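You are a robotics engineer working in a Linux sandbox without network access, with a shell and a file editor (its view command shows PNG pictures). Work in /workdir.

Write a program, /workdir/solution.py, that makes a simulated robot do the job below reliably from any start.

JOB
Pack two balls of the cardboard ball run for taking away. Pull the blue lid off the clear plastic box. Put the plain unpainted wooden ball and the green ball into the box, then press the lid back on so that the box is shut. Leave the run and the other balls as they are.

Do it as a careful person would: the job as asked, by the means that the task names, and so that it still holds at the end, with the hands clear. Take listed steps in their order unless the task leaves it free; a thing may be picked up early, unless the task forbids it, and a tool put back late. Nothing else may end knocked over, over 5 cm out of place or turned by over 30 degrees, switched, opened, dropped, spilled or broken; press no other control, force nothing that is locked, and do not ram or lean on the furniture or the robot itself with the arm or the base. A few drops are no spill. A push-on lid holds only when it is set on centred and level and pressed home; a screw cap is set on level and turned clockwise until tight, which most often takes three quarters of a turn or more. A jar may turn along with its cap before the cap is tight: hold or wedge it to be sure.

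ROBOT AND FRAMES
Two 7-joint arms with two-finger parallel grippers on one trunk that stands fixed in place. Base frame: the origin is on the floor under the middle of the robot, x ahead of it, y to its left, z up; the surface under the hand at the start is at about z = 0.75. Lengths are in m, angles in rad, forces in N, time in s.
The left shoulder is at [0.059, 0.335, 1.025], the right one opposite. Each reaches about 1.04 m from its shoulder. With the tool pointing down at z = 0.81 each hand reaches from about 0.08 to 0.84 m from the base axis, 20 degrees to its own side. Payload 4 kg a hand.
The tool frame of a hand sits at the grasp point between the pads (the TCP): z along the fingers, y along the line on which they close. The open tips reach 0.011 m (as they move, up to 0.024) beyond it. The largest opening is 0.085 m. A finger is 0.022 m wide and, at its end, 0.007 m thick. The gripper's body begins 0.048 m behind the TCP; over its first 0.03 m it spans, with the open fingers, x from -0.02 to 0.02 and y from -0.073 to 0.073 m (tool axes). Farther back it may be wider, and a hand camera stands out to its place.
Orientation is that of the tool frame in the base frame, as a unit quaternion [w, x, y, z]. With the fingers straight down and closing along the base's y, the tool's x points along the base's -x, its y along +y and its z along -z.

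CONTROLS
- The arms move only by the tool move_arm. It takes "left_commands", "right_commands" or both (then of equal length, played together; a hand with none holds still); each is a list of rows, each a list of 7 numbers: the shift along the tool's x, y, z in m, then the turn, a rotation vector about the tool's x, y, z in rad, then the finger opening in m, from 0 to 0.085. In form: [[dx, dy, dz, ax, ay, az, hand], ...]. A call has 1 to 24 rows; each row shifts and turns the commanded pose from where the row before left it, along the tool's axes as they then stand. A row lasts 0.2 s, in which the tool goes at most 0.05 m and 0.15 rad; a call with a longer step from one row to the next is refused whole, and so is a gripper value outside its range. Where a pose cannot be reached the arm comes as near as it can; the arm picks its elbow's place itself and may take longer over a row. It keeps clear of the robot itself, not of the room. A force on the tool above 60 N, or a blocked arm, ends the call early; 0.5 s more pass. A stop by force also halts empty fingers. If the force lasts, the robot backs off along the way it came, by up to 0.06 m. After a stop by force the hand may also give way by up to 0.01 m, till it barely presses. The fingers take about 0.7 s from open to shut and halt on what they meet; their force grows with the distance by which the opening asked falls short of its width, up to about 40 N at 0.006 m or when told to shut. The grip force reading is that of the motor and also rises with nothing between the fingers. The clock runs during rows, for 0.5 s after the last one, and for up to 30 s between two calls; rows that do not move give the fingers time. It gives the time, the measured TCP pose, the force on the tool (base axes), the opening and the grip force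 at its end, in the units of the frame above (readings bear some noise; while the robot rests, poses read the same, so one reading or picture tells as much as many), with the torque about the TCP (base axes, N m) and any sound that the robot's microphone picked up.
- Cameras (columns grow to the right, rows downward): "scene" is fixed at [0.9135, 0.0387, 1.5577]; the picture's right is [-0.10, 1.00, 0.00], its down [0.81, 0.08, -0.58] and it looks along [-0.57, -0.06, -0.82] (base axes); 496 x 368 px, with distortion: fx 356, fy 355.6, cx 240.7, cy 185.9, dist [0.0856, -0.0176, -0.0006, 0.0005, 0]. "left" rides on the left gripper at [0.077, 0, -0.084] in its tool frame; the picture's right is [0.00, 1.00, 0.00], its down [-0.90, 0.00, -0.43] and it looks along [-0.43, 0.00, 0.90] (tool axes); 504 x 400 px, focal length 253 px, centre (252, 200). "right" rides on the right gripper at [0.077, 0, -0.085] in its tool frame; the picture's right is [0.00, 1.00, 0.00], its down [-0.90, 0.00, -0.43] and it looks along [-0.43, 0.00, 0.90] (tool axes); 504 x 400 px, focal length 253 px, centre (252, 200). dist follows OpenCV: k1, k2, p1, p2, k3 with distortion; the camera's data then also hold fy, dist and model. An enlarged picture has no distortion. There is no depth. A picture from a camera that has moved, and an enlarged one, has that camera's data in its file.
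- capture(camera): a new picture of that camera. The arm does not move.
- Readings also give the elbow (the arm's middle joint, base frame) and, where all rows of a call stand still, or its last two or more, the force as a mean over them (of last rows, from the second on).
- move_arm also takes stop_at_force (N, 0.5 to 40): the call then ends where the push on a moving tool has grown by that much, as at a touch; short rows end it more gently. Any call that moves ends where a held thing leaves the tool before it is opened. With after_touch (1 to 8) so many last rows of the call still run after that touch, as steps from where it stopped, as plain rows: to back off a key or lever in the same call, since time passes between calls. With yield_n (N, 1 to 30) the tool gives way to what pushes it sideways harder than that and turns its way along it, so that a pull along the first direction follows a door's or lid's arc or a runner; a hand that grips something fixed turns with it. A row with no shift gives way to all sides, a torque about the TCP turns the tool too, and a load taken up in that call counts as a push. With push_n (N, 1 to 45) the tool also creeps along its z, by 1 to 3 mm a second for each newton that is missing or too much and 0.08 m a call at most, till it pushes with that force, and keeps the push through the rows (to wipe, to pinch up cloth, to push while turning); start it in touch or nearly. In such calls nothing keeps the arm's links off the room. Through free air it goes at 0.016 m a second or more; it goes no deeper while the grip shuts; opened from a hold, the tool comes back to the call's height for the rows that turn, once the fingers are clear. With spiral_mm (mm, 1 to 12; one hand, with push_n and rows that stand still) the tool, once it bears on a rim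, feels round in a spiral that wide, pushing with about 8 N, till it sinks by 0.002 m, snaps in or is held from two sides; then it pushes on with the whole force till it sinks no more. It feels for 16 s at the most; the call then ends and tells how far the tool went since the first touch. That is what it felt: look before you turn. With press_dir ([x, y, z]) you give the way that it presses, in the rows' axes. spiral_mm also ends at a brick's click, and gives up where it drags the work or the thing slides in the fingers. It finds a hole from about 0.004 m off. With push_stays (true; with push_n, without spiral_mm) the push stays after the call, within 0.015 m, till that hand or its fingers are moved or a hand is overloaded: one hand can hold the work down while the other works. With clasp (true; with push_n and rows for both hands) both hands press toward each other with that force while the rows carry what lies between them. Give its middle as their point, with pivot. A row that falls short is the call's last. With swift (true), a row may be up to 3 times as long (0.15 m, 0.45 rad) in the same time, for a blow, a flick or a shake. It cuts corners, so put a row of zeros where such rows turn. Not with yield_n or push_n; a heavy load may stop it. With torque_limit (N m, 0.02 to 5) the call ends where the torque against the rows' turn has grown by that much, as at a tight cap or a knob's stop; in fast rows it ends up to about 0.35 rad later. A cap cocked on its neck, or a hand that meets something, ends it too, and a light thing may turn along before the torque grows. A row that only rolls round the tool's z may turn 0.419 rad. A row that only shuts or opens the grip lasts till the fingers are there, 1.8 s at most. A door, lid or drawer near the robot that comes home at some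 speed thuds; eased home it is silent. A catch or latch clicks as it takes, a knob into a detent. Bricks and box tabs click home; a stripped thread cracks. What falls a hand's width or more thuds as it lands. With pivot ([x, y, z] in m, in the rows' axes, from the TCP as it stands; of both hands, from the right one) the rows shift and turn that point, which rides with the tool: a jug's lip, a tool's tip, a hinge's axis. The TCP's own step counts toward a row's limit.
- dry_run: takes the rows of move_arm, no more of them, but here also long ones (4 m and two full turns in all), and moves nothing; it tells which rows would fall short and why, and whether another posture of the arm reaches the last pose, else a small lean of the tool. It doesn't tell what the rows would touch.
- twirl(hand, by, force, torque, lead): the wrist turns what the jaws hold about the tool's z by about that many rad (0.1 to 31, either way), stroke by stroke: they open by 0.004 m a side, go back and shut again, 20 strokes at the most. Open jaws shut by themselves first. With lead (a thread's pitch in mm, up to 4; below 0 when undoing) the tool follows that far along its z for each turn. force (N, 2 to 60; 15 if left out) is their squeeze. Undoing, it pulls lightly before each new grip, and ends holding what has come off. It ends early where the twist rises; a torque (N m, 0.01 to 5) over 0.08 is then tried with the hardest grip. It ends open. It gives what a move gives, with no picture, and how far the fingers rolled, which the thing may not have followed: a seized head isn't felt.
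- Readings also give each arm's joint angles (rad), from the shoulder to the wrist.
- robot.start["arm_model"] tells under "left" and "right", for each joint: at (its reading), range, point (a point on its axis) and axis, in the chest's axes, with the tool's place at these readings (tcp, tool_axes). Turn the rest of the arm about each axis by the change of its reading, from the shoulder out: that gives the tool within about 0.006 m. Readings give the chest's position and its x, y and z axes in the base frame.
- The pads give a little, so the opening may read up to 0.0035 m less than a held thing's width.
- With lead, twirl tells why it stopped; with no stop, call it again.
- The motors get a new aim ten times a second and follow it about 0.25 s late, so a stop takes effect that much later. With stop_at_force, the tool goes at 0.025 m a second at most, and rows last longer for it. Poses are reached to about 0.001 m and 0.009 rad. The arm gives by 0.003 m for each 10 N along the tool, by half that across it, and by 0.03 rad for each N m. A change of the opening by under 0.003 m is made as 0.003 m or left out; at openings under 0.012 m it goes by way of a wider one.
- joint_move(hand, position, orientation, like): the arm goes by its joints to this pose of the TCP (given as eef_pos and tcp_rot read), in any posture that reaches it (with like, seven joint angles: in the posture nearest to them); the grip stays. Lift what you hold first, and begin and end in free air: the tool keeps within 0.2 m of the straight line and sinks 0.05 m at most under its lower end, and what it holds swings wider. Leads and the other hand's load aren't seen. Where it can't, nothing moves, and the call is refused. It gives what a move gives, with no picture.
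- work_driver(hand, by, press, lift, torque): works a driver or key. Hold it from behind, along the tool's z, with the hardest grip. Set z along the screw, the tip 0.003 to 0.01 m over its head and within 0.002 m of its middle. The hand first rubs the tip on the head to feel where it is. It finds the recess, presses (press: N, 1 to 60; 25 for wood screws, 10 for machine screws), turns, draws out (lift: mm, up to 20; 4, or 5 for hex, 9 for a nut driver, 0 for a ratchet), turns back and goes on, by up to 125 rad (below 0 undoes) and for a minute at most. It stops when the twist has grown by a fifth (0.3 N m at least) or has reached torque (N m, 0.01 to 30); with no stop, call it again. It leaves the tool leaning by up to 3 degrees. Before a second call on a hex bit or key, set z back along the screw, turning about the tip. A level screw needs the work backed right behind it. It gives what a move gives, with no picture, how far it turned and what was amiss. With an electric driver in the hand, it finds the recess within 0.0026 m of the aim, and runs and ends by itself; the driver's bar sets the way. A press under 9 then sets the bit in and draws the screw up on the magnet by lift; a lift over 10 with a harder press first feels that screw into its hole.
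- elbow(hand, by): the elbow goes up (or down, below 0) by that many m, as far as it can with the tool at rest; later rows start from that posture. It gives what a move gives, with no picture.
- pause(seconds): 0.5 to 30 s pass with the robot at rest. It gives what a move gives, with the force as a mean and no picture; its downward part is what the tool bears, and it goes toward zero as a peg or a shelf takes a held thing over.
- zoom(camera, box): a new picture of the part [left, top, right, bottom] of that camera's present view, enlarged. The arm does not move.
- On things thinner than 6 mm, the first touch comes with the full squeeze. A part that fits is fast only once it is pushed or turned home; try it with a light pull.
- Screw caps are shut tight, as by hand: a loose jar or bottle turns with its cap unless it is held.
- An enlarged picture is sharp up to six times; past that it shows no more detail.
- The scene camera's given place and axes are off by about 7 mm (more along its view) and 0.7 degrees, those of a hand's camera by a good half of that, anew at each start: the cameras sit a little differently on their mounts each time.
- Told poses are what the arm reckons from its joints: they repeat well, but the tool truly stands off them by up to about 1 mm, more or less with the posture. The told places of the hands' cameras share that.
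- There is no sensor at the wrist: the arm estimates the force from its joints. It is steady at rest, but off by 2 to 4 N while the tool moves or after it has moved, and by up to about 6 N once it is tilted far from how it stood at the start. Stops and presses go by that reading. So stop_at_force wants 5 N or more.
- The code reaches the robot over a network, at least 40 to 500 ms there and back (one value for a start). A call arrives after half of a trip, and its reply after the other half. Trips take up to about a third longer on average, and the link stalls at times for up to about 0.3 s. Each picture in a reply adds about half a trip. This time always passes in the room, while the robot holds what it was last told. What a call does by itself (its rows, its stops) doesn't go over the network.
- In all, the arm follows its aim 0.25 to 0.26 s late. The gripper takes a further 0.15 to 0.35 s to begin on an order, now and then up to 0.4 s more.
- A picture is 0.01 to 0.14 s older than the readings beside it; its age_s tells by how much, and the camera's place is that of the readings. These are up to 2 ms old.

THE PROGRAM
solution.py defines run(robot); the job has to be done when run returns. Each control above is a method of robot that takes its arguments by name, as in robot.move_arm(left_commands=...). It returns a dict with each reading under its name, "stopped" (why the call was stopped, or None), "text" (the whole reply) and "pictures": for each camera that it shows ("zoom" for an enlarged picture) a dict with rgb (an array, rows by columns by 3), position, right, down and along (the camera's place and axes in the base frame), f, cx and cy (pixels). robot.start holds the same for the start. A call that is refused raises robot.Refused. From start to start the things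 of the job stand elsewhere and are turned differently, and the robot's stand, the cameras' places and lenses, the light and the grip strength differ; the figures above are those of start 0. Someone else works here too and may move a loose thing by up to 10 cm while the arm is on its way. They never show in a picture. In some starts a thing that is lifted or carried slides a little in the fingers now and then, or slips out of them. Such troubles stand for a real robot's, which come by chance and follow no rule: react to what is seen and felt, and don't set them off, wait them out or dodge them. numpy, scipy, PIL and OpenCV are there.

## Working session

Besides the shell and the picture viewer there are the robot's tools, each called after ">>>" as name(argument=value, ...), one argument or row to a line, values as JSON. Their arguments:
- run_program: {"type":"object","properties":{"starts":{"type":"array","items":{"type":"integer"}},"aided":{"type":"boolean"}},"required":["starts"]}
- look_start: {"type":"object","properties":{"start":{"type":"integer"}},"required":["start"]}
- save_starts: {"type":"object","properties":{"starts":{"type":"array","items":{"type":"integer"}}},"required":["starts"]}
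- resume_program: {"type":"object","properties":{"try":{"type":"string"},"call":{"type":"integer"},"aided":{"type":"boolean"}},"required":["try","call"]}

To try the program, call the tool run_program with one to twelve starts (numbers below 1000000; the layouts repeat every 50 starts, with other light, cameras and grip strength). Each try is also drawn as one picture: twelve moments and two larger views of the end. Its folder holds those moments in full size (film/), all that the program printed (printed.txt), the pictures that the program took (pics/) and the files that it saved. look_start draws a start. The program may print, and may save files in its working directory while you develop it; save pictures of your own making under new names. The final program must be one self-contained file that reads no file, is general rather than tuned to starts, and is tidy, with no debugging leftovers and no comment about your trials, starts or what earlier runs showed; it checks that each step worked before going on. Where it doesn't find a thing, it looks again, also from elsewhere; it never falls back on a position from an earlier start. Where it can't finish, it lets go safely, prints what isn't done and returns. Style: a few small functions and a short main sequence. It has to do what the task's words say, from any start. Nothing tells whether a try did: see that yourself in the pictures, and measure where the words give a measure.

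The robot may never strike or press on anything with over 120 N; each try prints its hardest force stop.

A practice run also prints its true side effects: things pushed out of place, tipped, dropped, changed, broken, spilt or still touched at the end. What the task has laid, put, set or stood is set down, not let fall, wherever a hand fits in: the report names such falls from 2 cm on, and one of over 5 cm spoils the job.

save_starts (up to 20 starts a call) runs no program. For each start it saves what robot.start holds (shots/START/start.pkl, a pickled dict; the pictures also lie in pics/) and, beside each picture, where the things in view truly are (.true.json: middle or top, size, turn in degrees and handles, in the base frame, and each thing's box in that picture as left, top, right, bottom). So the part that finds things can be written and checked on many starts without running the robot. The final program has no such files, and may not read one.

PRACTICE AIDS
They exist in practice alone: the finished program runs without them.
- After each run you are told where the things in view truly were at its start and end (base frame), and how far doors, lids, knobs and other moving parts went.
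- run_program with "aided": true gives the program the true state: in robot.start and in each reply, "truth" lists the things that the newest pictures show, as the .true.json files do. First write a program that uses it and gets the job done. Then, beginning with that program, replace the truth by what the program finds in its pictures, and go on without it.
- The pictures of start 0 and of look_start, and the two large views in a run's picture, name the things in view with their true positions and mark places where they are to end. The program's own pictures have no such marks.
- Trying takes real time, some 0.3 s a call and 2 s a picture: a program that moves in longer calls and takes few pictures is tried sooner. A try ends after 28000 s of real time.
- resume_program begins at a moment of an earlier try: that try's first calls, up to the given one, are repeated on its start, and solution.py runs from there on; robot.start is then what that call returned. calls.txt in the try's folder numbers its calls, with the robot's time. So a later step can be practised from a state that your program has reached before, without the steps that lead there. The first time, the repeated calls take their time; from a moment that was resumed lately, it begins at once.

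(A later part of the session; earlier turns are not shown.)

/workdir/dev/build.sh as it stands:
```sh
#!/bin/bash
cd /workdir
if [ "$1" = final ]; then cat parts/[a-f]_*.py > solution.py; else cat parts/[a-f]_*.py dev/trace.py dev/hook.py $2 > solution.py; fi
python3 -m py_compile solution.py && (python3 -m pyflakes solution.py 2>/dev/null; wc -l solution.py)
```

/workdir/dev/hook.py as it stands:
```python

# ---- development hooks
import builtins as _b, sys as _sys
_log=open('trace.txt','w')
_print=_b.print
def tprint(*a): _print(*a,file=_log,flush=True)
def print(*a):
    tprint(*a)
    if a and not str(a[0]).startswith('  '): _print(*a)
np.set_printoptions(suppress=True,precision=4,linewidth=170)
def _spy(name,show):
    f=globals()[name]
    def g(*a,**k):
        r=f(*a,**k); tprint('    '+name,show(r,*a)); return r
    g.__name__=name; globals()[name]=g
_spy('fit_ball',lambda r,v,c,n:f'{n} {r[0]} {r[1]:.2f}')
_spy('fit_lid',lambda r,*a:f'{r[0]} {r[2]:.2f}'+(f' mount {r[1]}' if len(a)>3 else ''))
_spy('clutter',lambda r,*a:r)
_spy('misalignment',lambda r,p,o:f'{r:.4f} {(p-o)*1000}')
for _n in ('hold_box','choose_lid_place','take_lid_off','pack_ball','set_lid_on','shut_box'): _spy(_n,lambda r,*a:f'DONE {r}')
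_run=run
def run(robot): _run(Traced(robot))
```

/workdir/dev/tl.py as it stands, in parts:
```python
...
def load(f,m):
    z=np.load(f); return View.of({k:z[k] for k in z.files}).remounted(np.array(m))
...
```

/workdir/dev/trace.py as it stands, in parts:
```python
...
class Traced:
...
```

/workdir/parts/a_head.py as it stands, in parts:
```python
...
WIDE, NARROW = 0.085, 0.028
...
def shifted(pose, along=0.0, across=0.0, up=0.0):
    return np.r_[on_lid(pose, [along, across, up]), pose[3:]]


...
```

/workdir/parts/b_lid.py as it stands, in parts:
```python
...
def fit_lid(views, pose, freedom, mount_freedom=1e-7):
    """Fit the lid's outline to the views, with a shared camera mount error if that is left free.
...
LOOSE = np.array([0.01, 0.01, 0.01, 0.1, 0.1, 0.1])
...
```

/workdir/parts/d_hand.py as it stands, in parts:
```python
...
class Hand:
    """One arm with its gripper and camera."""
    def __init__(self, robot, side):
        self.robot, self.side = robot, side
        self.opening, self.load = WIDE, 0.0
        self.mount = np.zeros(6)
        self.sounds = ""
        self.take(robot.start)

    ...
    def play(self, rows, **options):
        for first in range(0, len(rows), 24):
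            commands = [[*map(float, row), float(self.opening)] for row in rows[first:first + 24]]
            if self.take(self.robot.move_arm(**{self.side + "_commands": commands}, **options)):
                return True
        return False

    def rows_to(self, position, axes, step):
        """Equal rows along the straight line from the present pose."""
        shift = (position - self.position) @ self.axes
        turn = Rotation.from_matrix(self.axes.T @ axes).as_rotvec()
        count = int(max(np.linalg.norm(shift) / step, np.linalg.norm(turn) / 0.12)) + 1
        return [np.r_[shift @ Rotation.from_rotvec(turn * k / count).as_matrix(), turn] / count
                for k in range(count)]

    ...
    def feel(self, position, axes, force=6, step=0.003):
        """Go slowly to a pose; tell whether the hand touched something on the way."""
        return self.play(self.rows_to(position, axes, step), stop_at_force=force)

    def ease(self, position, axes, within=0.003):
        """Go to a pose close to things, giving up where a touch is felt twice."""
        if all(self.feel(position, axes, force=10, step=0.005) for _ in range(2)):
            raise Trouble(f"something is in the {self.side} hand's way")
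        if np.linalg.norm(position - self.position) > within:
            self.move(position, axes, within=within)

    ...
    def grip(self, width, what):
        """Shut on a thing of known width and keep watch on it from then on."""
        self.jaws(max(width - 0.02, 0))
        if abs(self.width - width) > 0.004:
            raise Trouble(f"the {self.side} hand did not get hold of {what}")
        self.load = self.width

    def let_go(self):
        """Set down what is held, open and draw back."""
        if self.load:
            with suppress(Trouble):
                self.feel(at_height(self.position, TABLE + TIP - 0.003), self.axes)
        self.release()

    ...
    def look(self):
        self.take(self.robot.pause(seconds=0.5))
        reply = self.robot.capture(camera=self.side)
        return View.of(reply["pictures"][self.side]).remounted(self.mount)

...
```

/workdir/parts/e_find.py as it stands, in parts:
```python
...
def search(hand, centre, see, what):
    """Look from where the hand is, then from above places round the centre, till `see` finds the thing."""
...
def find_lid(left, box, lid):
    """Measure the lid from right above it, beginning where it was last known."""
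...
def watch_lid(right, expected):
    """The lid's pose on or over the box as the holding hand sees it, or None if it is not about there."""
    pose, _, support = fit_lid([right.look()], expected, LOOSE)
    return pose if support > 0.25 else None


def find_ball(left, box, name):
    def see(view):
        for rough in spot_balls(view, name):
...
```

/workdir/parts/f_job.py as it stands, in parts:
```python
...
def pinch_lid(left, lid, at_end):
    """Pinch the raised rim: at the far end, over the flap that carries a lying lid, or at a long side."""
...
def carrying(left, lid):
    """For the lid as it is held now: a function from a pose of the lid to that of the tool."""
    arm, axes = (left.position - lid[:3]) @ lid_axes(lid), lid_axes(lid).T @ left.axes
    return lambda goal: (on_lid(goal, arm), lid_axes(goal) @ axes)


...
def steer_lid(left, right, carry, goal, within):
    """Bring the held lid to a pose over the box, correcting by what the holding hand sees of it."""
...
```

>>> resume_program(
  try="028_start18",
  call=107,
  aided=true,
)

```text
start 18: the program ran to its end; ended at 275 s after 123 calls; force stops 0; side effects: stock box is still touched; stock box/cap is still touched; picture: runs/029_start18/film.png
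truly, at the start (base frame, m): stock box middle [0.45, -0.1, 0.78], turned -90.0 degrees; wooden ball middle [0.724, 0.007, 0.778], turned -90.0 degrees; green ball middle [0.618, -0.079, 0.759], turned -115.0 degrees; lid middle [0.45, -0.1, 0.809], turned -90.0 degrees; left arrow key middle [0.661, 0.253, 0.854], slid to -0.0 (shut 0.0, open 0.002); space key middle [0.625, 0.304, 0.854], slid to -0.0 (shut 0.0, open 0.002); up arrow key middle [0.673, 0.236, 0.854], slid to -0.0 (shut 0.0, open 0.002); down arrow key middle [0.685, 0.219, 0.854], slid to -0.0 (shut 0.0, open 0.002); right arrow key middle [0.696, 0.202, 0.854], slid to -0.0 (shut 0.0, open 0.002); alt key middle [0.589, 0.356, 0.854], slid to -0.0 (shut 0.0, open 0.002); M key middle [0.661, 0.292, 0.854], slid to -0.0 (shut 0.0, open 0.002); comma key middle [0.671, 0.278, 0.854], slid to -0.0 (shut 0.0, open 0.002); N key middle [0.652, 0.306, 0.854], slid to -0.0 (shut 0.0, open 0.002); full stop key middle [0.68, 0.265, 0.854], slid to -0.0 (shut 0.0, open 0.002); B key middle [0.642, 0.319, 0.854], slid to -0.0 (shut 0.0, open 0.002); fn key middle [0.577, 0.373, 0.854], slid to -0.0 (shut 0.0, open 0.002)
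truly, at the end (base frame, m): stock box middle [0.45, -0.099, 0.78], turned -90.0 degrees; wooden ball middle [0.45, -0.073, 0.763], turned -85.0 degrees; green ball middle [0.449, -0.111, 0.764], turned -89.0 degrees; lid middle [0.449, -0.099, 0.819], turned -91.0 degrees; carrying handle middle [0.627, 0.242, 0.793], turned to 0.0 degrees (shut 0.0, open 90.0); right arrow key middle [0.696, 0.202, 0.854], slid to -0.0 (shut 0.0, open 0.002); down arrow key middle [0.685, 0.219, 0.854], slid to -0.0 (shut 0.0, open 0.002); up arrow key middle [0.673, 0.236, 0.854], slid to -0.0 (shut 0.0, open 0.002); left arrow key middle [0.661, 0.253, 0.854], slid to -0.0 (shut 0.0, open 0.002); craft stick middle [0.495, -0.5, 0.751], turned -78.0 degrees; right shift key middle [0.708, 0.225, 0.854], slid to -0.0 (shut 0.0, open 0.002); slash key middle [0.69, 0.251, 0.854], slid to -0.0 (shut 0.0, open 0.002); full stop key middle [0.68, 0.265, 0.854], slid to -0.0 (shut 0.0, open 0.002); space key middle [0.625, 0.304, 0.854], slid to -0.0 (shut 0.0, open 0.002); comma key middle [0.671, 0.278, 0.854], slid to -0.0 (shut 0.0, open 0.002); cardboard ball run middle [0.807, -0.22, 0.855], turned -90.0 degrees
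truly, parts that move: left arrow key slides from 0 (shut) to 2 (open) mm: -0 at the start, -0 to -0 on the way, -0 at the end; space key slides from 0 (shut) to 2 (open) mm: -0 at the start, -0 to -0 on the way, -0 at the end; up arrow key slides from 0 (shut) to 2 (open) mm: -0 at the start, -0 to -0 on the way, -0 at the end; down arrow key slides from 0 (shut) to 2 (open) mm: -0 at the start, -0 to -0 on the way, -0 at the end; right arrow key slides from 0 (shut) to 2 (open) mm: -0 at the start, -0 to -0 on the way, -0 at the end; alt key slides from 0 (shut) to 2 (open) mm: -0 at the start, -0 to -0 on the way, -0 at the end; M key slides from 0 (shut) to 2 (open) mm: -0 at the start, -0 to -0 on the way, -0 at the end; comma key slides from 0 (shut) to 2 (open) mm: -0 at the start, -0 to -0 on the way, -0 at the end
0.002 0 0 stop [-0.   0.3 13.6  3.  -1.  -1.7] [-1.  0. 43.] -> [ 0.1 -0.3  9.2 -6.6 -2.4 -1.6] (array([-1.,  0., 39.]), -90.0, -90.0, 0)
0.002 0 0 stop [-0.3 -0.  14.2  1.4  5.8 -1.2] [-1.  0. 44.] -> [ 0.  -0.4  9.6  0.5 -0.4 -1.4] (array([-1., -1., 39.]), -90.0, -90.0, 0)
0.002 0 0 stop [-0.4  0.5 13.6  2.6 -1.7 -1.5] [-1.  0. 43.] -> [ 0.5 -0.2  9.4 -4.  -0.9  4.4] (array([ 0.,  0., 39.]), -90.0, -90.0, 0)
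0.002 0.0007 0 ok [ 0.3  0.3 14.2 -5.2  5.2  4.6] [-1.  0. 44.] -> [ 0.1  0.8  3.1  2.8 -2.2 -0.3] (array([-1.,  1., 32.]), -90.0, -90.0, 0)
0.002 -0.0007 0 stop [-0.  -0.6 13.3  4.7 -4.  -3.2] [-1. -1. 43.] -> [ 0.1 -0.6  9.7 -4.4  0.7  1.2] (array([-1., -1., 39.]), -90.0, -90.0, 0)
0.002 0 0.0007 stop [-0.2 -0.2 13.9 -4.3  0.3  1.4] [-1.  0. 43.] -> [-0.6 -0.5  9.8  2.1  2.1  1.3] (array([-1., -1., 39.]), -90.0, -90.0, 0)
0.002 0 -0.0007 ok [ 0.3  0.3 13.6  2.4  1.5  1.3] [-1.  0. 43.] -> [ 1.1  0.2  3.3 -1.7 -1.5 -1.2] (array([ 0.,  0., 33.]), -90.0, -90.0, 0)
0.003 0 0 stop [ 0.2 -0.4 13.9 -0.7 -2.6 -0.8] [-1. -1. 43.] -> [-0.2  0.1  9.6 -2.4 -0.1 -1.2] (array([-1.,  0., 39.]), -90.0, -90.0, 0)
0.003 0 0 stop [-0.2 -0.4 13.7 -1.  -0.9 -1.3] [-1. -1. 43.] -> [ 0.1 -0.2 10.   4.8  2.3 -1.1] (array([-1.,  0., 39.]), -90.0, -90.0, 0)
0.003 0 0 stop [-0.5  0.2 13.7 -2.2 -1.3 -1.1] [-1.  0. 43.] -> [ 0.  -0.2  9.4 -3.5 -0.9 -0.6] (array([-1.,  0., 39.]), -90.0, -90.0, 0)
0.003 0.0007 0 stop [-0.4  0.7 13.4  6.2 -1.  -0.9] [-1.  1. 43.] -> [ 0.4  0.7  9.5 -4.9 -0.2  5.3] (array([ 0.,  1., 39.]), -90.0, -90.0, 0)
0.003 -0.0007 0 stop [-0.5 -0.3 13.8  5.2 -0.5 -3.8] [-1.  0. 43.] -> [-0.  -0.8  9.6 -0.8 -0.6 -3.5] (array([-1., -1., 39.]), -91.0, -90.0, 0)
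0.003 0 0.0007 stop [-0.8  0.1 14.3 -0.7  6.4  5.5] [-2.  0. 44.] -> [-0.1 -0.   9.5 -1.5 -0.7  5.4] (array([-1.,  0., 39.]), -90.0, -90.0, 0)
0.003 0 -0.0007 stop [ 0.9 -0.1 14.  -1.6 -1.9 -2.8] [ 0.  0. 43.] -> [ 0.3 -0.1  9.4 -1.4 -1.  -3. ] (array([-1.,  0., 39.]), -91.0, -90.0, 0)
```

```bash
cd /workdir; cat > dev/t21.py <<'EOF'
import sys,glob,re,numpy as np,os
np.set_printoptions(suppress=True,precision=2,linewidth=200)
for d in sorted(glob.glob('runs/02[1-8]_*')):
    if not os.path.exists(d+'/trace.txt'): continue
    t=open(d+'/trace.txt').read().splitlines()
    k=[i for i,l in enumerate(t) if 'shut_box DONE' in l]
    h=[i for i,l in enumerate(t) if 'hold_box DONE' in l]
    if not k or not h: continue
    mis=[l for l in t[:k[0]] if 'misalignment' in l]
    f=lambda l:np.array(re.search(r'\[(.*)\]',l)[1].split(),float)
    n0=int(re.search(r'#(\d+)',[l for l in t[:h[0]] if 'PIC right' in l][-1])[1]); n1=int(re.search(r'#(\d+)',[l for l in t[:k[0]] if 'PIC right' in l][-1])[1])
    a=np.load(f'{d}/data/{n0:03d}_right_right.npz'); b=np.load(f'{d}/data/{n1:03d}_right_right.npz')
    box=f(t[h[0]])
    A=np.column_stack([a[k] for k in('right','down','along')]);B=np.column_stack([b[k] for k in('right','down','along')])
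    moved=b['position']+B@A.T@(box[:3]-a['position'])-box[:3]
    from scipy.spatial.transform import Rotation
    print(d[5:].ljust(12),'rest',f(mis[-2])[[0,1,2,5]],'end',f(mis[-1])[[0,1,2,5]],'hand-carried',moved*1000,Rotation.from_matrix(B@A.T).as_rotvec()*1000)
EOF
python3 dev/t21.py
```

```text
021_start11  rest [ 0.48 -0.3   1.25  2.91] end [ 0.33 -0.32  0.05  2.12] hand-carried [ 0.34 -0.38 -0.07] [0.28 0.12 0.41]
021_start13  rest [-0.1  -0.17  1.21 -6.86] end [-0.17 -0.02  1.24 -5.75] hand-carried [-0.07  0.1  -0.09] [0.07 0.41 0.41]
021_start14  rest [0.03 0.31 1.21 2.87] end [ 0.05  0.17 -0.07  4.22] hand-carried [ 0.09  0.13 -0.18] [0.28 0.17 0.05]
021_start17  rest [0.07 0.63 1.14 1.8 ] end [ 0.1   0.22 -0.05  0.9 ] hand-carried [ 0.07  0.15 -0.13] [0.71 0.96 0.74]
021_start2   rest [-0.06 -0.16  1.22  0.37] end [0.02 0.06 0.02 1.23] hand-carried [-0.01  0.02 -0.08] [0.21 0.29 0.82]
023_start0   rest [0.33 0.1  1.19 2.6 ] end [ 0.23 -0.09 -0.    1.79] hand-carried [ 0.14 -0.11 -0.11] [-0.14  0.07 -0.46]
023_start1   rest [ 0.23  0.14  1.18 -0.85] end [ 0.24  0.25  1.18 -0.78] hand-carried [ 0.02  0.08 -0.13] [-0.24  1.    0.17]
023_start3   rest [-0.02 -0.44  1.19 -2.56] end [ 0.26 -0.38  0.01  0.05] hand-carried [ 0.27 -0.4  -0.12] [-0.14  0.    0.36]
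023_start4   rest [-0.06 -0.01  1.2  -1.74] end [ 0.23  0.07  0.   -1.48] hand-carried [ 0.23  0.06 -0.16] [-0.56  0.55 -0.5 ]
023_start5   rest [ 0.02 -0.01  1.18  1.51] end [ 0.18  0.17 -0.06  0.25] hand-carried [ 0.18  0.2  -0.27] [-1.63  0.29 -0.06]
023_start6   rest [ 0.22  0.13  1.2  -0.42] end [ 0.1  -0.18  0.03  0.81] hand-carried [ 0.12 -0.14 -0.19] [-0.85  0.12 -0.17]
026_start10  rest [-0.15 -0.03  1.19 -0.28] end [ 0.01  0.12 -0.    0.39] hand-carried [-0.05  0.1  -0.12] [-0.07  0.53  0.17]
026_start12  rest [0.25 0.16 1.13 0.43] end [ 0.15  0.12 -0.07  0.61] hand-carried [ 0.07  0.13 -0.21] [-1.1  -0.21 -0.49]
026_start16  rest [-0.11  0.47  1.2   0.18] end [-0.04  0.13  0.02  0.89] hand-carried [-0.02  0.11 -0.1 ] [ 0.   -0.29  0.24]
026_start18  rest [ 0.05 -0.03  1.2  -3.47] end [ 0.03  0.2   0.   -1.48] hand-carried [ 0.05  0.18 -0.12] [-0.25  0.5   0.2 ]
026_start19  rest [ 0.05 -0.13  1.2   1.18] end [ 0.    0.19 -0.02  1.4 ] hand-carried [ 0.02  0.22 -0.24] [-1.31 -0.   -0.12]
026_start7   rest [ 0.41 -0.3   1.21  3.29] end [0.05 0.13 0.03 3.55] hand-carried [-0.01  0.11 -0.1 ] [ 0.03  0.33 -0.09]
026_start9   rest [ 0.02  0.68  1.27 -1.  ] end [-0.05  0.31  0.09  1.25] hand-carried [-0.07  0.29 -0.04] [-0.28  0.17  0.46]
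027_start21  rest [0.18 0.05 1.22 2.57] end [-0.11  0.34  0.02  2.89] hand-carried [-0.13  0.33 -0.09] [ 0.25 -0.29  0.41]
028_start0   rest [ 0.51  0.54  1.18 -3.09] end [ 0.18  0.18  0.02 -2.9 ] hand-carried [ 0.1   0.21 -0.29] [-1.7   0.67 -0.38]
028_start15  rest [-0.15  0.18  1.24  3.24] end [-0.02  0.14  0.01  4.1 ] hand-carried [ 0.04  0.15 -0.21] [-1.06 -0.66  0.05]
028_start18  rest [0.6  0.34 1.1  1.22] end [ 0.55  0.13 -0.1   1.2 ] hand-carried [ 0.56  0.11 -0.19] [ 0.14 -0.25  0.43]
028_start20  rest [ 0.04  0.12  1.23 -2.7 ] end [-0.01  0.22  0.05 -2.3 ] hand-carried [-0.06  0.19 -0.1 ] [-0.04  0.09  0.5 ]
```

```bash
cd /workdir; grep -E "^  #[0-9]+ t=[0-9.]+ r " runs/028_start18/trace.txt | sed -n '8,20p' | cut -c1-120
python3 - <<'EOF'
import re
p='/workdir/parts/e_find.py'; s=open(p).read()
s=s.replace('''    """The lid's pose on or over the box as the holding hand sees it, or None if it is not about there."""
    pose, _, support = fit_lid([right.look()], expected, LOOSE)
''','''    """The lid's pose on or over the box as the holding hand sees it, or None if it is not about there.

    The box follows whatever drift that hand has had since its grip, so the drift is taken out.
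    """
    pose, _, support = fit_lid([right.look()], expected, LOOSE)
    pose[:2] -= (right.position - right.gripped_at)[:2]
''')
open(p,'w').write(s)
p='/workdir/parts/d_hand.py'; s=open(p).read()
s=s.replace('''        self.load = self.width

''','''        self.load, self.gripped_at = self.width, self.position

''')
s=s.replace('''        self.opening, self.load = WIDE, 0.0
''','''        self.opening, self.load, self.gripped_at = WIDE, 0.0, None
''')
open(p,'w').write(s)
EOF
```

```text
  #17 t=26.1 r [0.4495, -0.154, 0.7724] F=[-1, 0, 0] w=0.0851 {'stop_at_force': 10}  
  #18 t=27.3 r [0.4497, -0.1544, 0.7725] F=[-1, -1, 0] w=0.0777   
  #122 t=191.1 r [0.4503, -0.1538, 0.7727] F=[-1, 1, 0] w=0.0851   
  #123 t=192.7 r [0.4498, -0.22, 0.7968] F=[-1, 2, 0] w=0.0851   
  #124 t=194.5 r [0.4499, -0.2204, 0.9002] F=[0, 1, -1] w=0.0851   
```

```bash
cd /workdir; cat > dev/e14.py <<'EOF'

def run(robot):
    robot=Traced(robot)
    left,right=Hand(robot,'left'),Hand(robot,'right'); left.opening=0; right.opening=0.0575
    right.mount=np.array([-0.0013,-0.0001,-0.002,0.0002,-0.0004,-0.0001]); right.gripped_at=np.array([0.4497,-0.1544,0.7725])
    box=np.array([0.449,-0.0996,0.8172,0.0001,-0.0004,1.5625])
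    lid=watch_lid(right,shifted(box,up=0.014)); carry=carrying(left,lid)
    for k in range(30):
        v=k%3
        g=shifted(box,up=0.013)
        carry=steer_lid(left,right,carry,g,0.0006)
        l0=watch_lid(right,g)
        if v==0: s=left.feel(*carry(shifted(box,up=0.003)),step=0.002)
        if v==1: s=left.feel(*carry(shifted(box,up=0.003)),step=0.003,force=9)
        if v==2:
            rows=np.array(left.rows_to(*carry(shifted(box,up=0.003)),0.0005))
            a=np.arange(len(rows)+1)*2*np.pi/7
            w=0.0007*np.c_[np.cos(a),np.sin(a)]; w[0]=w[-1]=0
            rows[:,:2]+=np.diff(w,axis=0)
            s=left.play(list(rows),stop_at_force=7)
        l1=watch_lid(right,shifted(box,up=0.006))
        _print(v,'stop' if s else 'ok  ',np.round((l0-box)*1000,1),'->',np.round((l1-box)*1000,1),np.round((right.position-right.gripped_at)*1000,1),left.sounds)
        carry=carrying(left,l1)
EOF
dev/build.sh dev dev/e14.py
```

```text
821 solution.py
```

>>> resume_program(
  try="028_start18",
  call=107,
  aided=false,
)

```text
start 18: the program ran to its end; ended at 388 s after 251 calls; force stops 0; side effects: stock box is still touched; picture: runs/030_start18/film.png
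truly, at the start (base frame, m): stock box middle [0.45, -0.1, 0.78], turned -90.0 degrees; wooden ball middle [0.724, 0.007, 0.778], turned -90.0 degrees; green ball middle [0.618, -0.079, 0.759], turned -115.0 degrees; lid middle [0.45, -0.1, 0.809], turned -90.0 degrees; left arrow key middle [0.661, 0.253, 0.854], slid to -0.0 (shut 0.0, open 0.002); space key middle [0.625, 0.304, 0.854], slid to -0.0 (shut 0.0, open 0.002); up arrow key middle [0.673, 0.236, 0.854], slid to -0.0 (shut 0.0, open 0.002); down arrow key middle [0.685, 0.219, 0.854], slid to -0.0 (shut 0.0, open 0.002); right arrow key middle [0.696, 0.202, 0.854], slid to -0.0 (shut 0.0, open 0.002); alt key middle [0.589, 0.356, 0.854], slid to -0.0 (shut 0.0, open 0.002); M key middle [0.661, 0.292, 0.854], slid to -0.0 (shut 0.0, open 0.002); comma key middle [0.671, 0.278, 0.854], slid to -0.0 (shut 0.0, open 0.002); N key middle [0.652, 0.306, 0.854], slid to -0.0 (shut 0.0, open 0.002); full stop key middle [0.68, 0.265, 0.854], slid to -0.0 (shut 0.0, open 0.002); B key middle [0.642, 0.319, 0.854], slid to -0.0 (shut 0.0, open 0.002); fn key middle [0.577, 0.373, 0.854], slid to -0.0 (shut 0.0, open 0.002)
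truly, at the end (base frame, m): stock box middle [0.45, -0.099, 0.78], turned -90.0 degrees; lid middle [0.449, -0.099, 0.811], turned -90.0 degrees; craft stick middle [0.495, -0.5, 0.751], turned -78.0 degrees; cardboard ball run middle [0.807, -0.22, 0.855], turned -90.0 degrees; carrying handle middle [0.627, 0.242, 0.793], turned to 0.0 degrees (shut 0.0, open 90.0); right arrow key middle [0.696, 0.202, 0.854], slid to -0.0 (shut 0.0, open 0.002); down arrow key middle [0.685, 0.219, 0.854], slid to -0.0 (shut 0.0, open 0.002)
truly, parts that move: left arrow key slides from 0 (shut) to 2 (open) mm: -0 at the start, -0 to -0 on the way, -0 at the end; space key slides from 0 (shut) to 2 (open) mm: -0 at the start, -0 to -0 on the way, -0 at the end; up arrow key slides from 0 (shut) to 2 (open) mm: -0 at the start, -0 to -0 on the way, -0 at the end; down arrow key slides from 0 (shut) to 2 (open) mm: -0 at the start, -0 to -0 on the way, -0 at the end; right arrow key slides from 0 (shut) to 2 (open) mm: -0 at the start, -0 to -0 on the way, -0 at the end; alt key slides from 0 (shut) to 2 (open) mm: -0 at the start, -0 to -0 on the way, -0 at the end; M key slides from 0 (shut) to 2 (open) mm: -0 at the start, -0 to -0 on the way, -0 at the end; comma key slides from 0 (shut) to 2 (open) mm: -0 at the start, -0 to -0 on the way, -0 at the end
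5 0. ] 
2 ok   [-0.5 -0.   1.2  0.2 -0.1 -0.7] -> [-0.5 -0.   1.2  0.2 -0.  -0.6] [0.7 0.5 0. ] 
0 ok   [-0.4 -0.   1.2 -0.3  0.1 -0.5] -> [-0.4 -0.   1.2 -0.1  0.1 -0.4] [0.6 0.5 0. ] 
1 ok   [-0.4 -0.   1.2 -0.   0.1 -0.5] -> [-0.5 -0.   1.2 -0.2  0.1 -0.4] [0.7 0.5 0. ] 
2 ok   [-0.5 -0.   1.2 -0.2  0.1 -0.4] -> [-0.4 -0.   1.2  0.1  0.1 -0.6] [0.6 0.5 0. ] 
0 ok   [-0.4 -0.   1.2  0.1  0.1 -0.6] -> [-0.4 -0.   1.2  0.2  0.1 -0.5] [0.6 0.5 0. ] 
1 ok   [-0.4 -0.   1.2  0.1  0.1 -0.6] -> [-0.5 -0.   1.2 -0.2  0.1 -0.5] [0.7 0.5 0. ] 
2 ok   [-0.4 -0.   1.1  0.4  0.1 -0.5] -> [-0.5 -0.   1.1 -0.2  0.1 -0.4] [0.7 0.5 0. ] 
0 ok   [-0.5 -0.   1.1  0.   0.1 -0.5] -> [-0.5 -0.   1.1 -0.   0.1 -0.5] [0.7 0.5 0. ] 
1 ok   [-0.4 -0.   1.1  0.3  0.  -0.6] -> [-0.5 -0.   1.1 -0.2  0.1 -0.5] [0.7 0.5 0. ] 
2 ok   [-0.5 -0.   1.1 -0.2  0.1 -0.3] -> [-0.5 -0.   1.1  0.3 -0.  -0.5] [0.7 0.5 0. ] 
0 ok   [-0.5 -0.   1.1 -0.1  0.1 -0.3] -> [-0.5 -0.   1.1 -0.3  0.1 -0.4] [0.7 0.5 0. ] 
1 ok   [-0.5 -0.   1.1  0.1  0.  -0.3] -> [-0.5 -0.   1.1 -0.2  0.  -0.3] [0.7 0.5 0. ] 
2 ok   [-0.4 -0.   1.1 -0.4  0.1 -0.3] -> [-0.4 -0.   1.1 -0.3  0.3 -0.2] [0.7 0.5 0. ] 
0 ok   [-0.5 -0.   1.1 -0.3  0.1 -0.3] -> [-0.5 -0.   1.1 -0.4  0.2 -0.2] [0.7 0.5 0. ] 
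1 ok   [-0.5 -0.   1.1 -0.2  0.1 -0.3] -> [-0.5 -0.   1.1 -0.3  0.2 -0.2] [0.7 0.5 0. ] 
2 ok   [-0.5 -0.   1.1  0.1  0.2 -0.3] -> [-0.5 -0.   1.1 -0.4  0.3 -0.1] [0.7 0.5 0. ] 
0 ok   [-0.5 -0.   1.1  0.   0.3 -0.2] -> [-0.4 -0.   1.1 -0.3  0.3 -0.3] [0.6 0.5 0. ] 
1 ok   [-0.5 -0.   1.1 -0.4  0.4 -0.1] -> [-0.5 -0.   1.1 -0.4  0.3 -0.1] [0.7 0.5 0. ] 
2 ok   [-0.5 -0.   1.1 -0.2  0.4 -0.1] -> [-0.5 -0.   1.1  0.1  0.3 -0.1] [0.7 0.5 0. ] 
0 ok   [-0.5 -0.   1.1  0.1  0.3 -0.2] -> [-0.5 -0.   1.1 -0.   0.4 -0.1] [0.7 0.5 0. ] 
1 ok   [-0.5 -0.   1.1 -0.3  0.4 -0.1] -> [-0.5 -0.   1.1 -0.2  0.4 -0.1] [0.7 0.5 0. ] 
2 ok   [-0.5 -0.   1.1 -0.2  0.4 -0.1] -> [-0.5 -0.   1.1 -0.4  0.4 -0. ] [0.7 0.5 0. ] 
0 ok   [-0.5 -0.   1.1 -0.4  0.4 -0. ] -> [-0.5 -0.   1.1 -0.1  0.5 -0. ] [0.7 0.5 0. ] 
1 ok   [-0.5 -0.   1.1 -0.4  0.5 -0.1] -> [-0.5 -0.   1.1 -0.4  0.5  0. ] [0.7 0.5 0. ] 
2 ok   [-0.4 -0.   1.1 -0.3  0.5 -0. ] -> [-0.5 -0.   1.1 -0.4  0.5  0.1] [0.7 0.5 0. ] 
0 ok   [-0.4 -0.   1.1 -0.3  0.5 -0. ] -> [-0.4 -0.   1.1 -0.4  0.6  0.1] [0.6 0.5 0. ] 
1 ok   [-0.5 -0.   1.1 -0.4  0.6  0.1] -> [-0.4 -0.   1.1 -0.3  0.5  0.1] [0.6 0.5 0. ] 
2 ok   [-0.4 -0.   1.1 -0.4  0.6  0.2] -> [-0.5 -0.   1.1  0.1  0.5  0.1] [0.7 0.5 0. ]
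```

```bash
cd /workdir; head -5 runs/030_start18/printed.txt; head -24 runs/030_start18/trace.txt | cut -c1-200
```

```text
0 stop [ 0.6  0.4 12.6 -0.3 -0.8  4.4] -> [ 0.7  0.3 10.6 18.7 27.3  1.2] [0.7 0.4 0. ] 
1 stop [-0.1  0.2 12.9 -1.5 -0.6  3. ] -> [-0.4 -0.1  1.3 -3.   4.9 -1.8] [0.6 0.5 0. ] 
2 ok   [-0.5 -0.   1.2  0.2 -0.1 -0.7] -> [-0.5 -0.   1.2  0.2 -0.  -0.6] [0.7 0.5 0. ] 
0 ok   [-0.4 -0.   1.2 -0.3  0.1 -0.5] -> [-0.4 -0.   1.2 -0.1  0.1 -0.4] [0.6 0.5 0. ] 
1 ok   [-0.4 -0.   1.2 -0.   0.1 -0.5] -> [-0.5 -0.   1.2 -0.2  0.1 -0.4] [0.7 0.5 0. ] 
  #2 PIC right right
    fit_lid [ 0.4488 -0.0995  0.8308 -0.0049 -0.0005  1.561 ] 0.68
  #3 t=171.4 l [0.4505, -0.0188, 0.8508] F=[2, -2, 1] w=0.0119 {'stop_at_force': 6}  
  #5 PIC right right
    fit_lid [ 0.4502 -0.0986  0.8298 -0.0001 -0.0011  1.5667] 0.70
    misalignment 0.0005 [ 0.5119  0.4751 -0.4227 -0.185  -0.724   4.2328]
  #7 PIC right right
    fit_lid [ 0.4503 -0.0987  0.8298 -0.0002 -0.0012  1.5669] 0.70
  #8 t=175.9 l [0.4513, -0.0194, 0.8457] F=[2, -2, 2] w=0.0119 {'stop_at_force': 6} row 5 (left hand): the force on the tool changed by as much as was asked; the c 
  #10 PIC right right
    fit_lid [ 0.4504 -0.0989  0.8278  0.0188  0.0269  1.5637] 0.68
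  #11 t=178.5 l [0.4503, -0.0212, 0.8508] F=[2, -1, -1] w=0.0119 {'stop_at_force': 6}  
  #13 PIC right right
    fit_lid [ 0.4496 -0.1     0.83    0.001  -0.0063  1.5646] 0.70
    misalignment 0.0009 [ 0.0205 -0.9308 -0.2325  0.8753 -5.8567  2.1072]
  #14 t=180.7 l [0.4498, -0.0196, 0.8504] F=[2, -1, 0] w=0.0119 {'stop_at_force': 6}  
  #16 PIC right right
    fit_lid [ 0.4488 -0.0984  0.83   -0.0016  0.0011  1.5564] 0.70
    misalignment 0.0009 [-0.9153  0.6683 -0.23   -1.6553  1.4985 -6.1117]
  #17 t=182.8 l [0.4511, -0.0205, 0.8512] F=[1, 0, 1] w=0.0119 {'stop_at_force': 6}  
  #19 PIC right right
    fit_lid [ 0.4504 -0.0994  0.8305 -0.0017 -0.0003  1.5652] 0.68
    misalignment 0.0008 [ 0.8311 -0.3307  0.2924 -1.7842  0.0789  2.7375]
  #20 t=185.0 l [0.45, -0.0196, 0.8509] F=[1, -2, 1] w=0.0119 {'stop_at_force': 6}  
```

```bash
cd /workdir; sed -n 24,50p runs/030_start18/trace.txt | cut -c1-260
```

```text
  #20 t=185.0 l [0.45, -0.0196, 0.8509] F=[1, -2, 1] w=0.0119 {'stop_at_force': 6}  
  #22 PIC right right
    fit_lid [ 0.4496 -0.0988  0.8301 -0.0014 -0.0007  1.5655] 0.70
    misalignment 0.0003 [-0.0568  0.2743 -0.1359 -1.5075 -0.3469  3.0471]
  #24 PIC right right
    fit_lid [ 0.4496 -0.0989  0.8301 -0.0014 -0.001   1.5655] 0.69
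  #25 t=189.2 l [0.4504, -0.0202, 0.8419] F=[2, -2, 4] w=0.0000 {'stop_at_force': 9} row 4 (left hand): the held thing left the tool; the commanded pose is now the  
  #27 PIC right right
    fit_lid [ 0.4492 -0.0992  0.8185 -0.0029  0.0045  1.5607] 0.70
  #28 t=192.6 l [0.4508, -0.021, 0.854] F=[1, -2, 0] w=0.0000 {'stop_at_force': 6}  
  #30 PIC right right
    fit_lid [ 0.4492 -0.0992  0.8184  0.0003 -0.0004  1.5618] 0.74
    misalignment 0.0005 [ -0.4745  -0.0484 -11.8086   0.1815  -0.0408  -0.7452]
  #32 PIC right right
    fit_lid [ 0.4492 -0.0991  0.8184  0.0003 -0.0005  1.5618] 0.74
  #33 t=196.8 l [0.4516, -0.0209, 0.8552] F=[0, -1, 0] w=0.0000 {'stop_at_force': 7}  
  #35 PIC right right
    fit_lid [ 0.4492 -0.0991  0.8184  0.0003 -0.0004  1.5619] 0.74
  #36 t=199.9 l [0.452, -0.0211, 0.8679] F=[1, -1, 0] w=0.0000 {'stop_at_force': 6}  
  #38 PIC right right
    fit_lid [ 0.4492 -0.0991  0.8184 -0.0002 -0.0003  1.562 ] 0.74
    misalignment 0.0004 [ -0.4038  -0.0164 -11.7944  -0.2751   0.106   -0.5091]
  #40 PIC right right
    fit_lid [ 0.4492 -0.0991  0.8184 -0.0002 -0.0003  1.562 ] 0.74
  #41 t=203.5 l [0.4521, -0.0208, 0.8697] F=[1, -1, 0] w=0.0000 {'stop_at_force': 6}  
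  #43 PIC right right
    fit_lid [ 0.4492 -0.0991  0.8184 -0.     -0.0003  1.5621] 0.74
```

```bash
cd /workdir; cat > dev/e15.py <<'EOF'

def run(robot):
    left=Hand(robot,'left'); left.opening=0
    left.play([[0,0,-0.01,0,0,0]])
    p0,R0=left.position,left.axes
    def show(tag):
        _print(tag,np.round((left.position-p0)@R0*1000,2),np.round(Rotation.from_matrix(R0.T@left.axes).as_rotvec()*1000,1))
    for k in range(8):
        left.play([[0,0,-0.002,0,0,0]]*5); show('up  ')
        left.play([[0,0,0.002,0,0,0]]*5); show('down')
    for k in range(6):
        left.play([[0.0005,0,0,0,0,0]]); show('x+.5')
    for k in range(6):
        left.play([[-0.0005,0,0,0,0,0]]); show('x-.5')
    for k in range(4):
        left.play([[0,0,0,0,0,0]]); show('zero')
    for k in range(4):
        left.play([[0,0.00001,0,0,0,0]]); show('tiny')
    for k in range(4):
        left.play([[0,0,-0.002,0,0,0]]*5,stop_at_force=6); show('up f')
        left.play([[0,0,0.002,0,0,0]]*5,stop_at_force=6); show('dn f')
EOF
dev/build.sh dev dev/e15.py
```

```text
819 solution.py
```

>>> resume_program(
  try="028_start18",
  call=107,
  aided=false,
)

```text
start 18: the program ran to its end; ended at 225 s after 45 calls; force stops 0; side effects: stock box is still touched; stock box/cap is still touched; picture: runs/031_start18/film.png
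truly, at the start (base frame, m): stock box middle [0.45, -0.1, 0.78], turned -90.0 degrees; wooden ball middle [0.724, 0.007, 0.778], turned -90.0 degrees; green ball middle [0.618, -0.079, 0.759], turned -115.0 degrees; lid middle [0.45, -0.1, 0.809], turned -90.0 degrees; left arrow key middle [0.661, 0.253, 0.854], slid to -0.0 (shut 0.0, open 0.002); space key middle [0.625, 0.304, 0.854], slid to -0.0 (shut 0.0, open 0.002); up arrow key middle [0.673, 0.236, 0.854], slid to -0.0 (shut 0.0, open 0.002); down arrow key middle [0.685, 0.219, 0.854], slid to -0.0 (shut 0.0, open 0.002); right arrow key middle [0.696, 0.202, 0.854], slid to -0.0 (shut 0.0, open 0.002); alt key middle [0.589, 0.356, 0.854], slid to -0.0 (shut 0.0, open 0.002); M key middle [0.661, 0.292, 0.854], slid to -0.0 (shut 0.0, open 0.002); comma key middle [0.671, 0.278, 0.854], slid to -0.0 (shut 0.0, open 0.002); N key middle [0.652, 0.306, 0.854], slid to -0.0 (shut 0.0, open 0.002); full stop key middle [0.68, 0.265, 0.854], slid to -0.0 (shut 0.0, open 0.002); B key middle [0.642, 0.319, 0.854], slid to -0.0 (shut 0.0, open 0.002); fn key middle [0.577, 0.373, 0.854], slid to -0.0 (shut 0.0, open 0.002)
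truly, at the end (base frame, m): stock box middle [0.45, -0.099, 0.78], turned -90.0 degrees; lid middle [0.449, -0.099, 0.832], turned -90.0 degrees; carrying handle middle [0.627, 0.242, 0.793], turned to 0.0 degrees (shut 0.0, open 90.0); right arrow key middle [0.696, 0.202, 0.854], slid to -0.0 (shut 0.0, open 0.002); down arrow key middle [0.685, 0.219, 0.854], slid to -0.0 (shut 0.0, open 0.002); up arrow key middle [0.673, 0.236, 0.854], slid to -0.0 (shut 0.0, open 0.002); left arrow key middle [0.661, 0.253, 0.854], slid to -0.0 (shut 0.0, open 0.002); craft stick middle [0.495, -0.5, 0.751], turned -78.0 degrees; right shift key middle [0.708, 0.225, 0.854], slid to -0.0 (shut 0.0, open 0.002); slash key middle [0.69, 0.251, 0.854], slid to -0.0 (shut 0.0, open 0.002); full stop key middle [0.68, 0.265, 0.854], slid to -0.0 (shut 0.0, open 0.002); space key middle [0.625, 0.304, 0.854], slid to -0.0 (shut 0.0, open 0.002); comma key middle [0.671, 0.278, 0.854], slid to -0.0 (shut 0.0, open 0.002); cardboard ball run middle [0.807, -0.22, 0.855], turned -90.0 degrees; M key middle [0.661, 0.292, 0.854], slid to -0.0 (shut 0.0, open 0.002); enter key middle [0.729, 0.235, 0.854], slid to -0.0 (shut 0.0, open 0.002)
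truly, parts that move: left arrow key slides from 0 (shut) to 2 (open) mm: -0 at the start, -0 to -0 on the way, -0 at the end; space key slides from 0 (shut) to 2 (open) mm: -0 at the start, -0 to -0 on the way, -0 at the end; up arrow key slides from 0 (shut) to 2 (open) mm: -0 at the start, -0 to -0 on the way, -0 at the end; down arrow key slides from 0 (shut) to 2 (open) mm: -0 at the start, -0 to -0 on the way, -0 at the end; right arrow key slides from 0 (shut) to 2 (open) mm: -0 at the start, -0 to -0 on the way, -0 at the end; alt key slides from 0 (shut) to 2 (open) mm: -0 at the start, -0 to -0 on the way, -0 at the end; M key slides from 0 (shut) to 2 (open) mm: -0 at the start, -0 to -0 on the way, -0 at the end; comma key slides from 0 (shut) to 2 (open) mm: -0 at the start, -0 to -0 on the way, -0 at the end
up   [ 0.24  0.34 -9.9 ] [-2.  0.  2.]
down [ 0.2  0.2 -0.3] [-2.  0.  2.]
up   [ 0.34  0.24 -9.6 ] [-2.  0.  2.]
down [ 0.4 -0.1  0.2] [-2.  0.  2.]
up   [ 0.34  0.34 -9.6 ] [-2.  0.  2.]
down [ 0.  -0.1  0.1] [-2.  0.  2.]
up   [ 0.24  0.34 -9.8 ] [-2.  0.  2.]
down [ 0.8 -0.   0.4] [-2.  0.  2.]
up   [  0.14   0.24 -10.2 ] [-2.  0.  2.]
down [-0.2 -0.1  0.2] [-2.  0.  2.]
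up   [ 0.04  0.34 -9.9 ] [-2.  0.  2.]
down [0.2 0.1 0.6] [-2.  0.  2.]
up   [  0.44   0.63 -10.51] [-2.  0.  2.]
down [ 0.   0.2 -0.1] [-2.  0.  2.]
up   [ 0.34  0.44 -9.91] [-2.  0.  2.]
down [-0.1  0.1 -0.3] [-2.  0.  2.]
x+.5 [ 0.9  -0.21 -0.  ] [-2.  0.  2.]
x+.5 [ 0.8 -0.2 -0. ] [-2.  0.  2.]
x+.5 [ 2.1  -0.31 -0.01] [-2.  0.  2.]
x+.5 [ 1.9  -0.31 -0.01] [-2.  0.  2.]
x+.5 [ 2.9   0.68 -0.02] [-2.  0.  2.]
x+.5 [2.9  0.48 0.18] [-2.  0.  2.]
x-.5 [2.9  0.48 0.08] [-2.  0.  2.]
x-.5 [2.8  0.48 0.08] [-2.  0.  2.]
x-.5 [ 1.9  -0.41  0.49] [-2.  0.  2.]
x-.5 [ 1.9  -0.41  0.19] [-2.  0.  2.]
x-.5 [0.6 0.1 0.4] [-2.  0.  2.]
x-.5 [0.7 0.1 0.3] [-2.  0.  2.]
zero [0.7 0.1 0.3] [-2.  0.  2.]
zero [0.7 0.1 0.3] [-2.  0.  2.]
zero [0.7 0.1 0.3] [-2.  0.  2.]
zero [0.7 0.1 0.3] [-2.  0.  2.]
tiny [0.7 0.1 0.3] [-2.  0.  2.]
tiny [0.7 0.1 0.3] [-2.  0.  2.]
tiny [0.7 0.1 0.3] [-2.  0.  2.]
tiny [0.7 0.1 0.3] [-2.  0.  2.]
up f [-0.06  0.44 -9.9 ] [-2.  0.  2.]
dn f [0.2 0.2 0.2] [-2.  0.  2.]
up f [ 0.35  0.24 -9.4 ] [-2.  0.  2.]
dn f [-0.  -0.1 -0.1] [-2.  0.  2.]
up f [  0.34   0.04 -10.3 ] [-2.  0.  2.]
dn f [0.3 0.2 0.2] [-2.  0.  2.]
up f [ 0.74  0.34 -9.61] [-2.  0.  2.]
dn f [ 0.1 -0.6  0.3] [-2.  0.  2.]
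```

```bash
cd /workdir; cat > dev/e14.py <<'EOF'

def run(robot):
    robot=Traced(robot)
    left,right=Hand(robot,'left'),Hand(robot,'right'); left.opening=0; right.opening=0.0575; left.load=0.012
    right.mount=np.array([-0.0013,-0.0001,-0.002,0.0002,-0.0004,-0.0001]); right.gripped_at=np.array([0.4497,-0.1544,0.7725])
    left.mount=np.array([-0.0006,-0.0001,0.0086,-0.0003,0.0013,0.0001])
    box=np.array([0.449,-0.0996,0.8172,0.0001,-0.0004,1.5625])
    lid=watch_lid(right,shifted(box,up=0.014)); carry=carrying(left,lid)
    for k in range(36):
      try:
        v=k%3
        g=shifted(box,up=0.013)
        carry=steer_lid(left,right,carry,g,0.001)
        l0=watch_lid(right,g)
        if v==0: s=left.feel(*carry(shifted(box,up=0.003)),step=0.002)
        else:
            rows=np.array(left.rows_to(*carry(shifted(box,up=0.003)),0.0005 if v==1 else 0.00044))
            a=np.arange(len(rows)+1)*2*np.pi/(7 if v==1 else 4.5)
            w=(0.0007 if v==1 else 0.001)*np.c_[np.cos(a),np.sin(a)]; w[0]=w[-1]=0
            rows[:,:2]+=np.diff(w,axis=0)
            s=left.play(list(rows),stop_at_force=6)
        l1=watch_lid(right,shifted(box,up=0.006))
        _print(v,'stop' if s else 'ok  ',np.round((l0-box)[[0,1,5]]*1000,1),'->',np.round((l1-box)*1000,1),np.round((right.position-right.gripped_at)[:2]*1000,1),left.sounds)
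        carry=carrying(left,l1)
      except Trouble as e:
        _print(v,e); left.let_go(); lid=find_lid(left,box,box); pinch_lid(left,lid,True); carry=carrying(left,lid); left.ease(*carry(shifted(box,up=0.014)))
EOF
dev/build.sh dev dev/e14.py
```

```text
824 solution.py
```

>>> resume_program(
  try="028_start18",
  call=107,
  aided=false,
)

```text
start 18: the program ran to its end; ended at 526 s after 301 calls; force stops 0; side effects: stock box is still touched; stock box/cap is still touched; picture: runs/032_start18/film.png
truly, at the start (base frame, m): stock box middle [0.45, -0.1, 0.78], turned -90.0 degrees; wooden ball middle [0.724, 0.007, 0.778], turned -90.0 degrees; green ball middle [0.618, -0.079, 0.759], turned -115.0 degrees; lid middle [0.45, -0.1, 0.809], turned -90.0 degrees; left arrow key middle [0.661, 0.253, 0.854], slid to -0.0 (shut 0.0, open 0.002); space key middle [0.625, 0.304, 0.854], slid to -0.0 (shut 0.0, open 0.002); up arrow key middle [0.673, 0.236, 0.854], slid to -0.0 (shut 0.0, open 0.002); down arrow key middle [0.685, 0.219, 0.854], slid to -0.0 (shut 0.0, open 0.002); right arrow key middle [0.696, 0.202, 0.854], slid to -0.0 (shut 0.0, open 0.002); alt key middle [0.589, 0.356, 0.854], slid to -0.0 (shut 0.0, open 0.002); M key middle [0.661, 0.292, 0.854], slid to -0.0 (shut 0.0, open 0.002); comma key middle [0.671, 0.278, 0.854], slid to -0.0 (shut 0.0, open 0.002); N key middle [0.652, 0.306, 0.854], slid to -0.0 (shut 0.0, open 0.002); full stop key middle [0.68, 0.265, 0.854], slid to -0.0 (shut 0.0, open 0.002); B key middle [0.642, 0.319, 0.854], slid to -0.0 (shut 0.0, open 0.002); fn key middle [0.577, 0.373, 0.854], slid to -0.0 (shut 0.0, open 0.002)
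truly, at the end (base frame, m): stock box middle [0.45, -0.099, 0.78], turned -90.0 degrees; lid middle [0.449, -0.099, 0.814], turned -90.0 degrees; carrying handle middle [0.627, 0.242, 0.793], turned to 0.0 degrees (shut 0.0, open 90.0); right arrow key middle [0.696, 0.202, 0.854], slid to -0.0 (shut 0.0, open 0.002); down arrow key middle [0.685, 0.219, 0.854], slid to -0.0 (shut 0.0, open 0.002); up arrow key middle [0.673, 0.236, 0.854], slid to -0.0 (shut 0.0, open 0.002); left arrow key middle [0.661, 0.253, 0.854], slid to -0.0 (shut 0.0, open 0.002); craft stick middle [0.495, -0.5, 0.751], turned -78.0 degrees; right shift key middle [0.708, 0.225, 0.854], slid to -0.0 (shut 0.0, open 0.002); slash key middle [0.69, 0.251, 0.854], slid to -0.0 (shut 0.0, open 0.002); full stop key middle [0.68, 0.265, 0.854], slid to -0.0 (shut 0.0, open 0.002); space key middle [0.625, 0.304, 0.854], slid to -0.0 (shut 0.0, open 0.002); comma key middle [0.671, 0.278, 0.854], slid to -0.0 (shut 0.0, open 0.002); cardboard ball run middle [0.807, -0.22, 0.855], turned -90.0 degrees; M key middle [0.661, 0.292, 0.854], slid to -0.0 (shut 0.0, open 0.002); enter key middle [0.729, 0.235, 0.854], slid to -0.0 (shut 0.0, open 0.002)
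truly, parts that move: left arrow key slides from 0 (shut) to 2 (open) mm: -0 at the start, -0 to -0 on the way, -0 at the end; space key slides from 0 (shut) to 2 (open) mm: -0 at the start, -0 to -0 on the way, -0 at the end; up arrow key slides from 0 (shut) to 2 (open) mm: -0 at the start, -0 to -0 on the way, -0 at the end; down arrow key slides from 0 (shut) to 2 (open) mm: -0 at the start, -0 to -0 on the way, -0 at the end; right arrow key slides from 0 (shut) to 2 (open) mm: -0 at the start, -0 to -0 on the way, -0 at the end; alt key slides from 0 (shut) to 2 (open) mm: -0 at the start, -0 to -0 on the way, -0 at the end; M key slides from 0 (shut) to 2 (open) mm: -0 at the start, -0 to -0 on the way, -0 at the end; comma key slides from 0 (shut) to 2 (open) mm: -0 at the start, -0 to -0 on the way, -0 at the end
0 ok   [0.6 0.4 4.4] -> [ 0.5 -0.2  3.8  0.2  2.2  3.3] [0.7 0.4] 
1 ok   [-0.3  0.  -4.6] -> [ 0.  -0.6  2.7  1.8 -0.6 -5.2] [0.8 0.2] 
2 ok   [ 0.5 -0.6  3.9] -> [-0.2  0.1  4.   0.6  1.4  3.7] [0.6 0.5] 
0 ok   [-0.6  0.5 -4.7] -> [ 0.4 -0.   3.   1.   0.8  2.1] [0.7 0.5] 
1 ok   [ 0.3 -0.6  3.4] -> [-0.1  0.2  3.  -5.9 -0.3 -3.7] [0.6 0.5] 
2 ok   [-0.2  0.5 -2.6] -> [ 0.4 -0.2  3.9 -4.6 -1.3  3.5] [0.8 0.6] 
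0 ok   [0.4 0.3 4.5] -> [-0.3 -0.4  3.  -6.3  6.6 -3.5] [0.7 0.5] 
1 stop [-0.4 -0.5 -3. ] -> [ 0.3 -0.8  8.1 11.   0.9 -0.6] [0.9 0. ] 
2 ok   [0.1 0.3 0. ] -> [-0.1 -0.2  3.5  1.9 -4.5  0.1] [0.7 0.4] 
0 ok   [0.6 0.2 0.5] -> [-0.1  0.4  2.8  0.6  2.4  0.9] [0.6 0.6] 
1 ok   [-0.5  0.2  1.6] -> [ 0.3 -0.5  2.7 -5.8 -1.8 -0.4] [0.8 0.3] 
2 ok   [-0.2 -0.7  0.6] -> [ 0.   0.4  3.4  0.4 -0.8 -0.3] [0.7 0.6] 
0 ok   [-0.3  0.7  0.8] -> [ 0.4 -0.1  3.2 -0.7  5.3  0.2] [0.7 0.4] 
1 ok   [ 0.1 -0.1  0.3] -> [ 0.2 -0.5  3.9 -0.5  2.1  0.7] [0.7 0.4] 
2 the left hand lost what it held
0 stop [-0.9 -0.9 -2.3] -> [ 0.2 -0.8  9.9 -0.   4.5 -2.2] [0.6 0.4] 
1 ok   [-0.4 -0.6 -1.9] -> [-0.2  0.1  2.6  0.5 -1.2  5.4] [0.7 0.5] 
2 ok   [ 0.1  0.1 -3.4] -> [-0.   0.3  3.8 -2.5 -1.   0. ] [0.6 0.5] 
0 ok   [-0.3  0.6  0.3] -> [ 0.2 -0.3  3.8  4.1  8.6  0.3] [0.7 0.5] 
1 ok   [0.1 0.1 0.2] -> [-0.3 -0.4  2.9  5.  -3.1  1.7] [0.6 0.4] 
2 ok   [ 0.4 -0.4  1.1] -> [ 0.2 -0.1  3.  -1.1 -5.3  5.7] [0.7 0.5] 
0 stop [ 0.2  0.6 -2.6] -> [ 0.5  0.5 10.8  7.7 15.5 -4.4] [0.6 0.5] 
1 ok   [-0.   0.1  4.7] -> [ 0.1 -0.1  2.7  3.5 -2.6  2.5] [0.6 0.5] 
2 ok   [-0.5 -0.2 -5.3] -> [-0.3  0.   4.1 -2.3  2.  -1.1] [0.6 0.5] 
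0 ok   [ 0.1 -0.5 -1.2] -> [-0.1  0.4  3.5 -2.6  0.5 -0.3] [0.6 0.7] 
1 ok   [ 0.1 -0.  -0.9] -> [ 0.1 -0.5  2.1 -1.7 -1.2 -1.6] [0.7 0.2] 
2 ok   [ 0.6 -0.3  7.5] -> [-0.2 -0.2  4.1  2.   0.  -5. ] [0.5 0.7] 
0 ok   [0.2 0.2 2.5] -> [-0.2 -0.   3.5 -6.7  5.   1. ] [0.7 0.5] 
1 ok   [ 0.6 -0.   0.4] -> [ 0.2 -0.5  2.3  2.8 -2.8 -1. ] [0.7 0.4] 
2 ok   [-0.1  0.2 -0.4] -> [-0.6 -0.3  4.5 -0.6  3.6 -1. ] [0.6 0.4] 
0 ok   [ 0.1  0.4 -1.1] -> [ 0.1 -0.   3.2  0.7  4.3 -1.6] [0.7 0.5] 
1 ok   [ 0.3 -0.  -1.6] -> [-0.3 -0.5  2.9  0.8  0.8  0.1] [0.6 0.4] 
2 ok   [ 0.3 -0.1  0.3] -> [ 0.3  0.   3.7 -5.9 -0.5  3.7] [0.7 0.5] 
0 ok   [0.2 0.7 3.6] -> [-0.3  0.1  3.9 -0.5  5.5 -3.6] [0.6 0.6] 
1 ok   [-0.3  0.6 -3.5] -> [ 0.1 -0.5  3.2 -0.6  3.4  3.1] [0.7 0.4] 
2 ok   [0.1 0.3 3.5] -> [-0.4 -0.3  4.5 -1.5  0.3 -1.1] [0.7 0.5]
```

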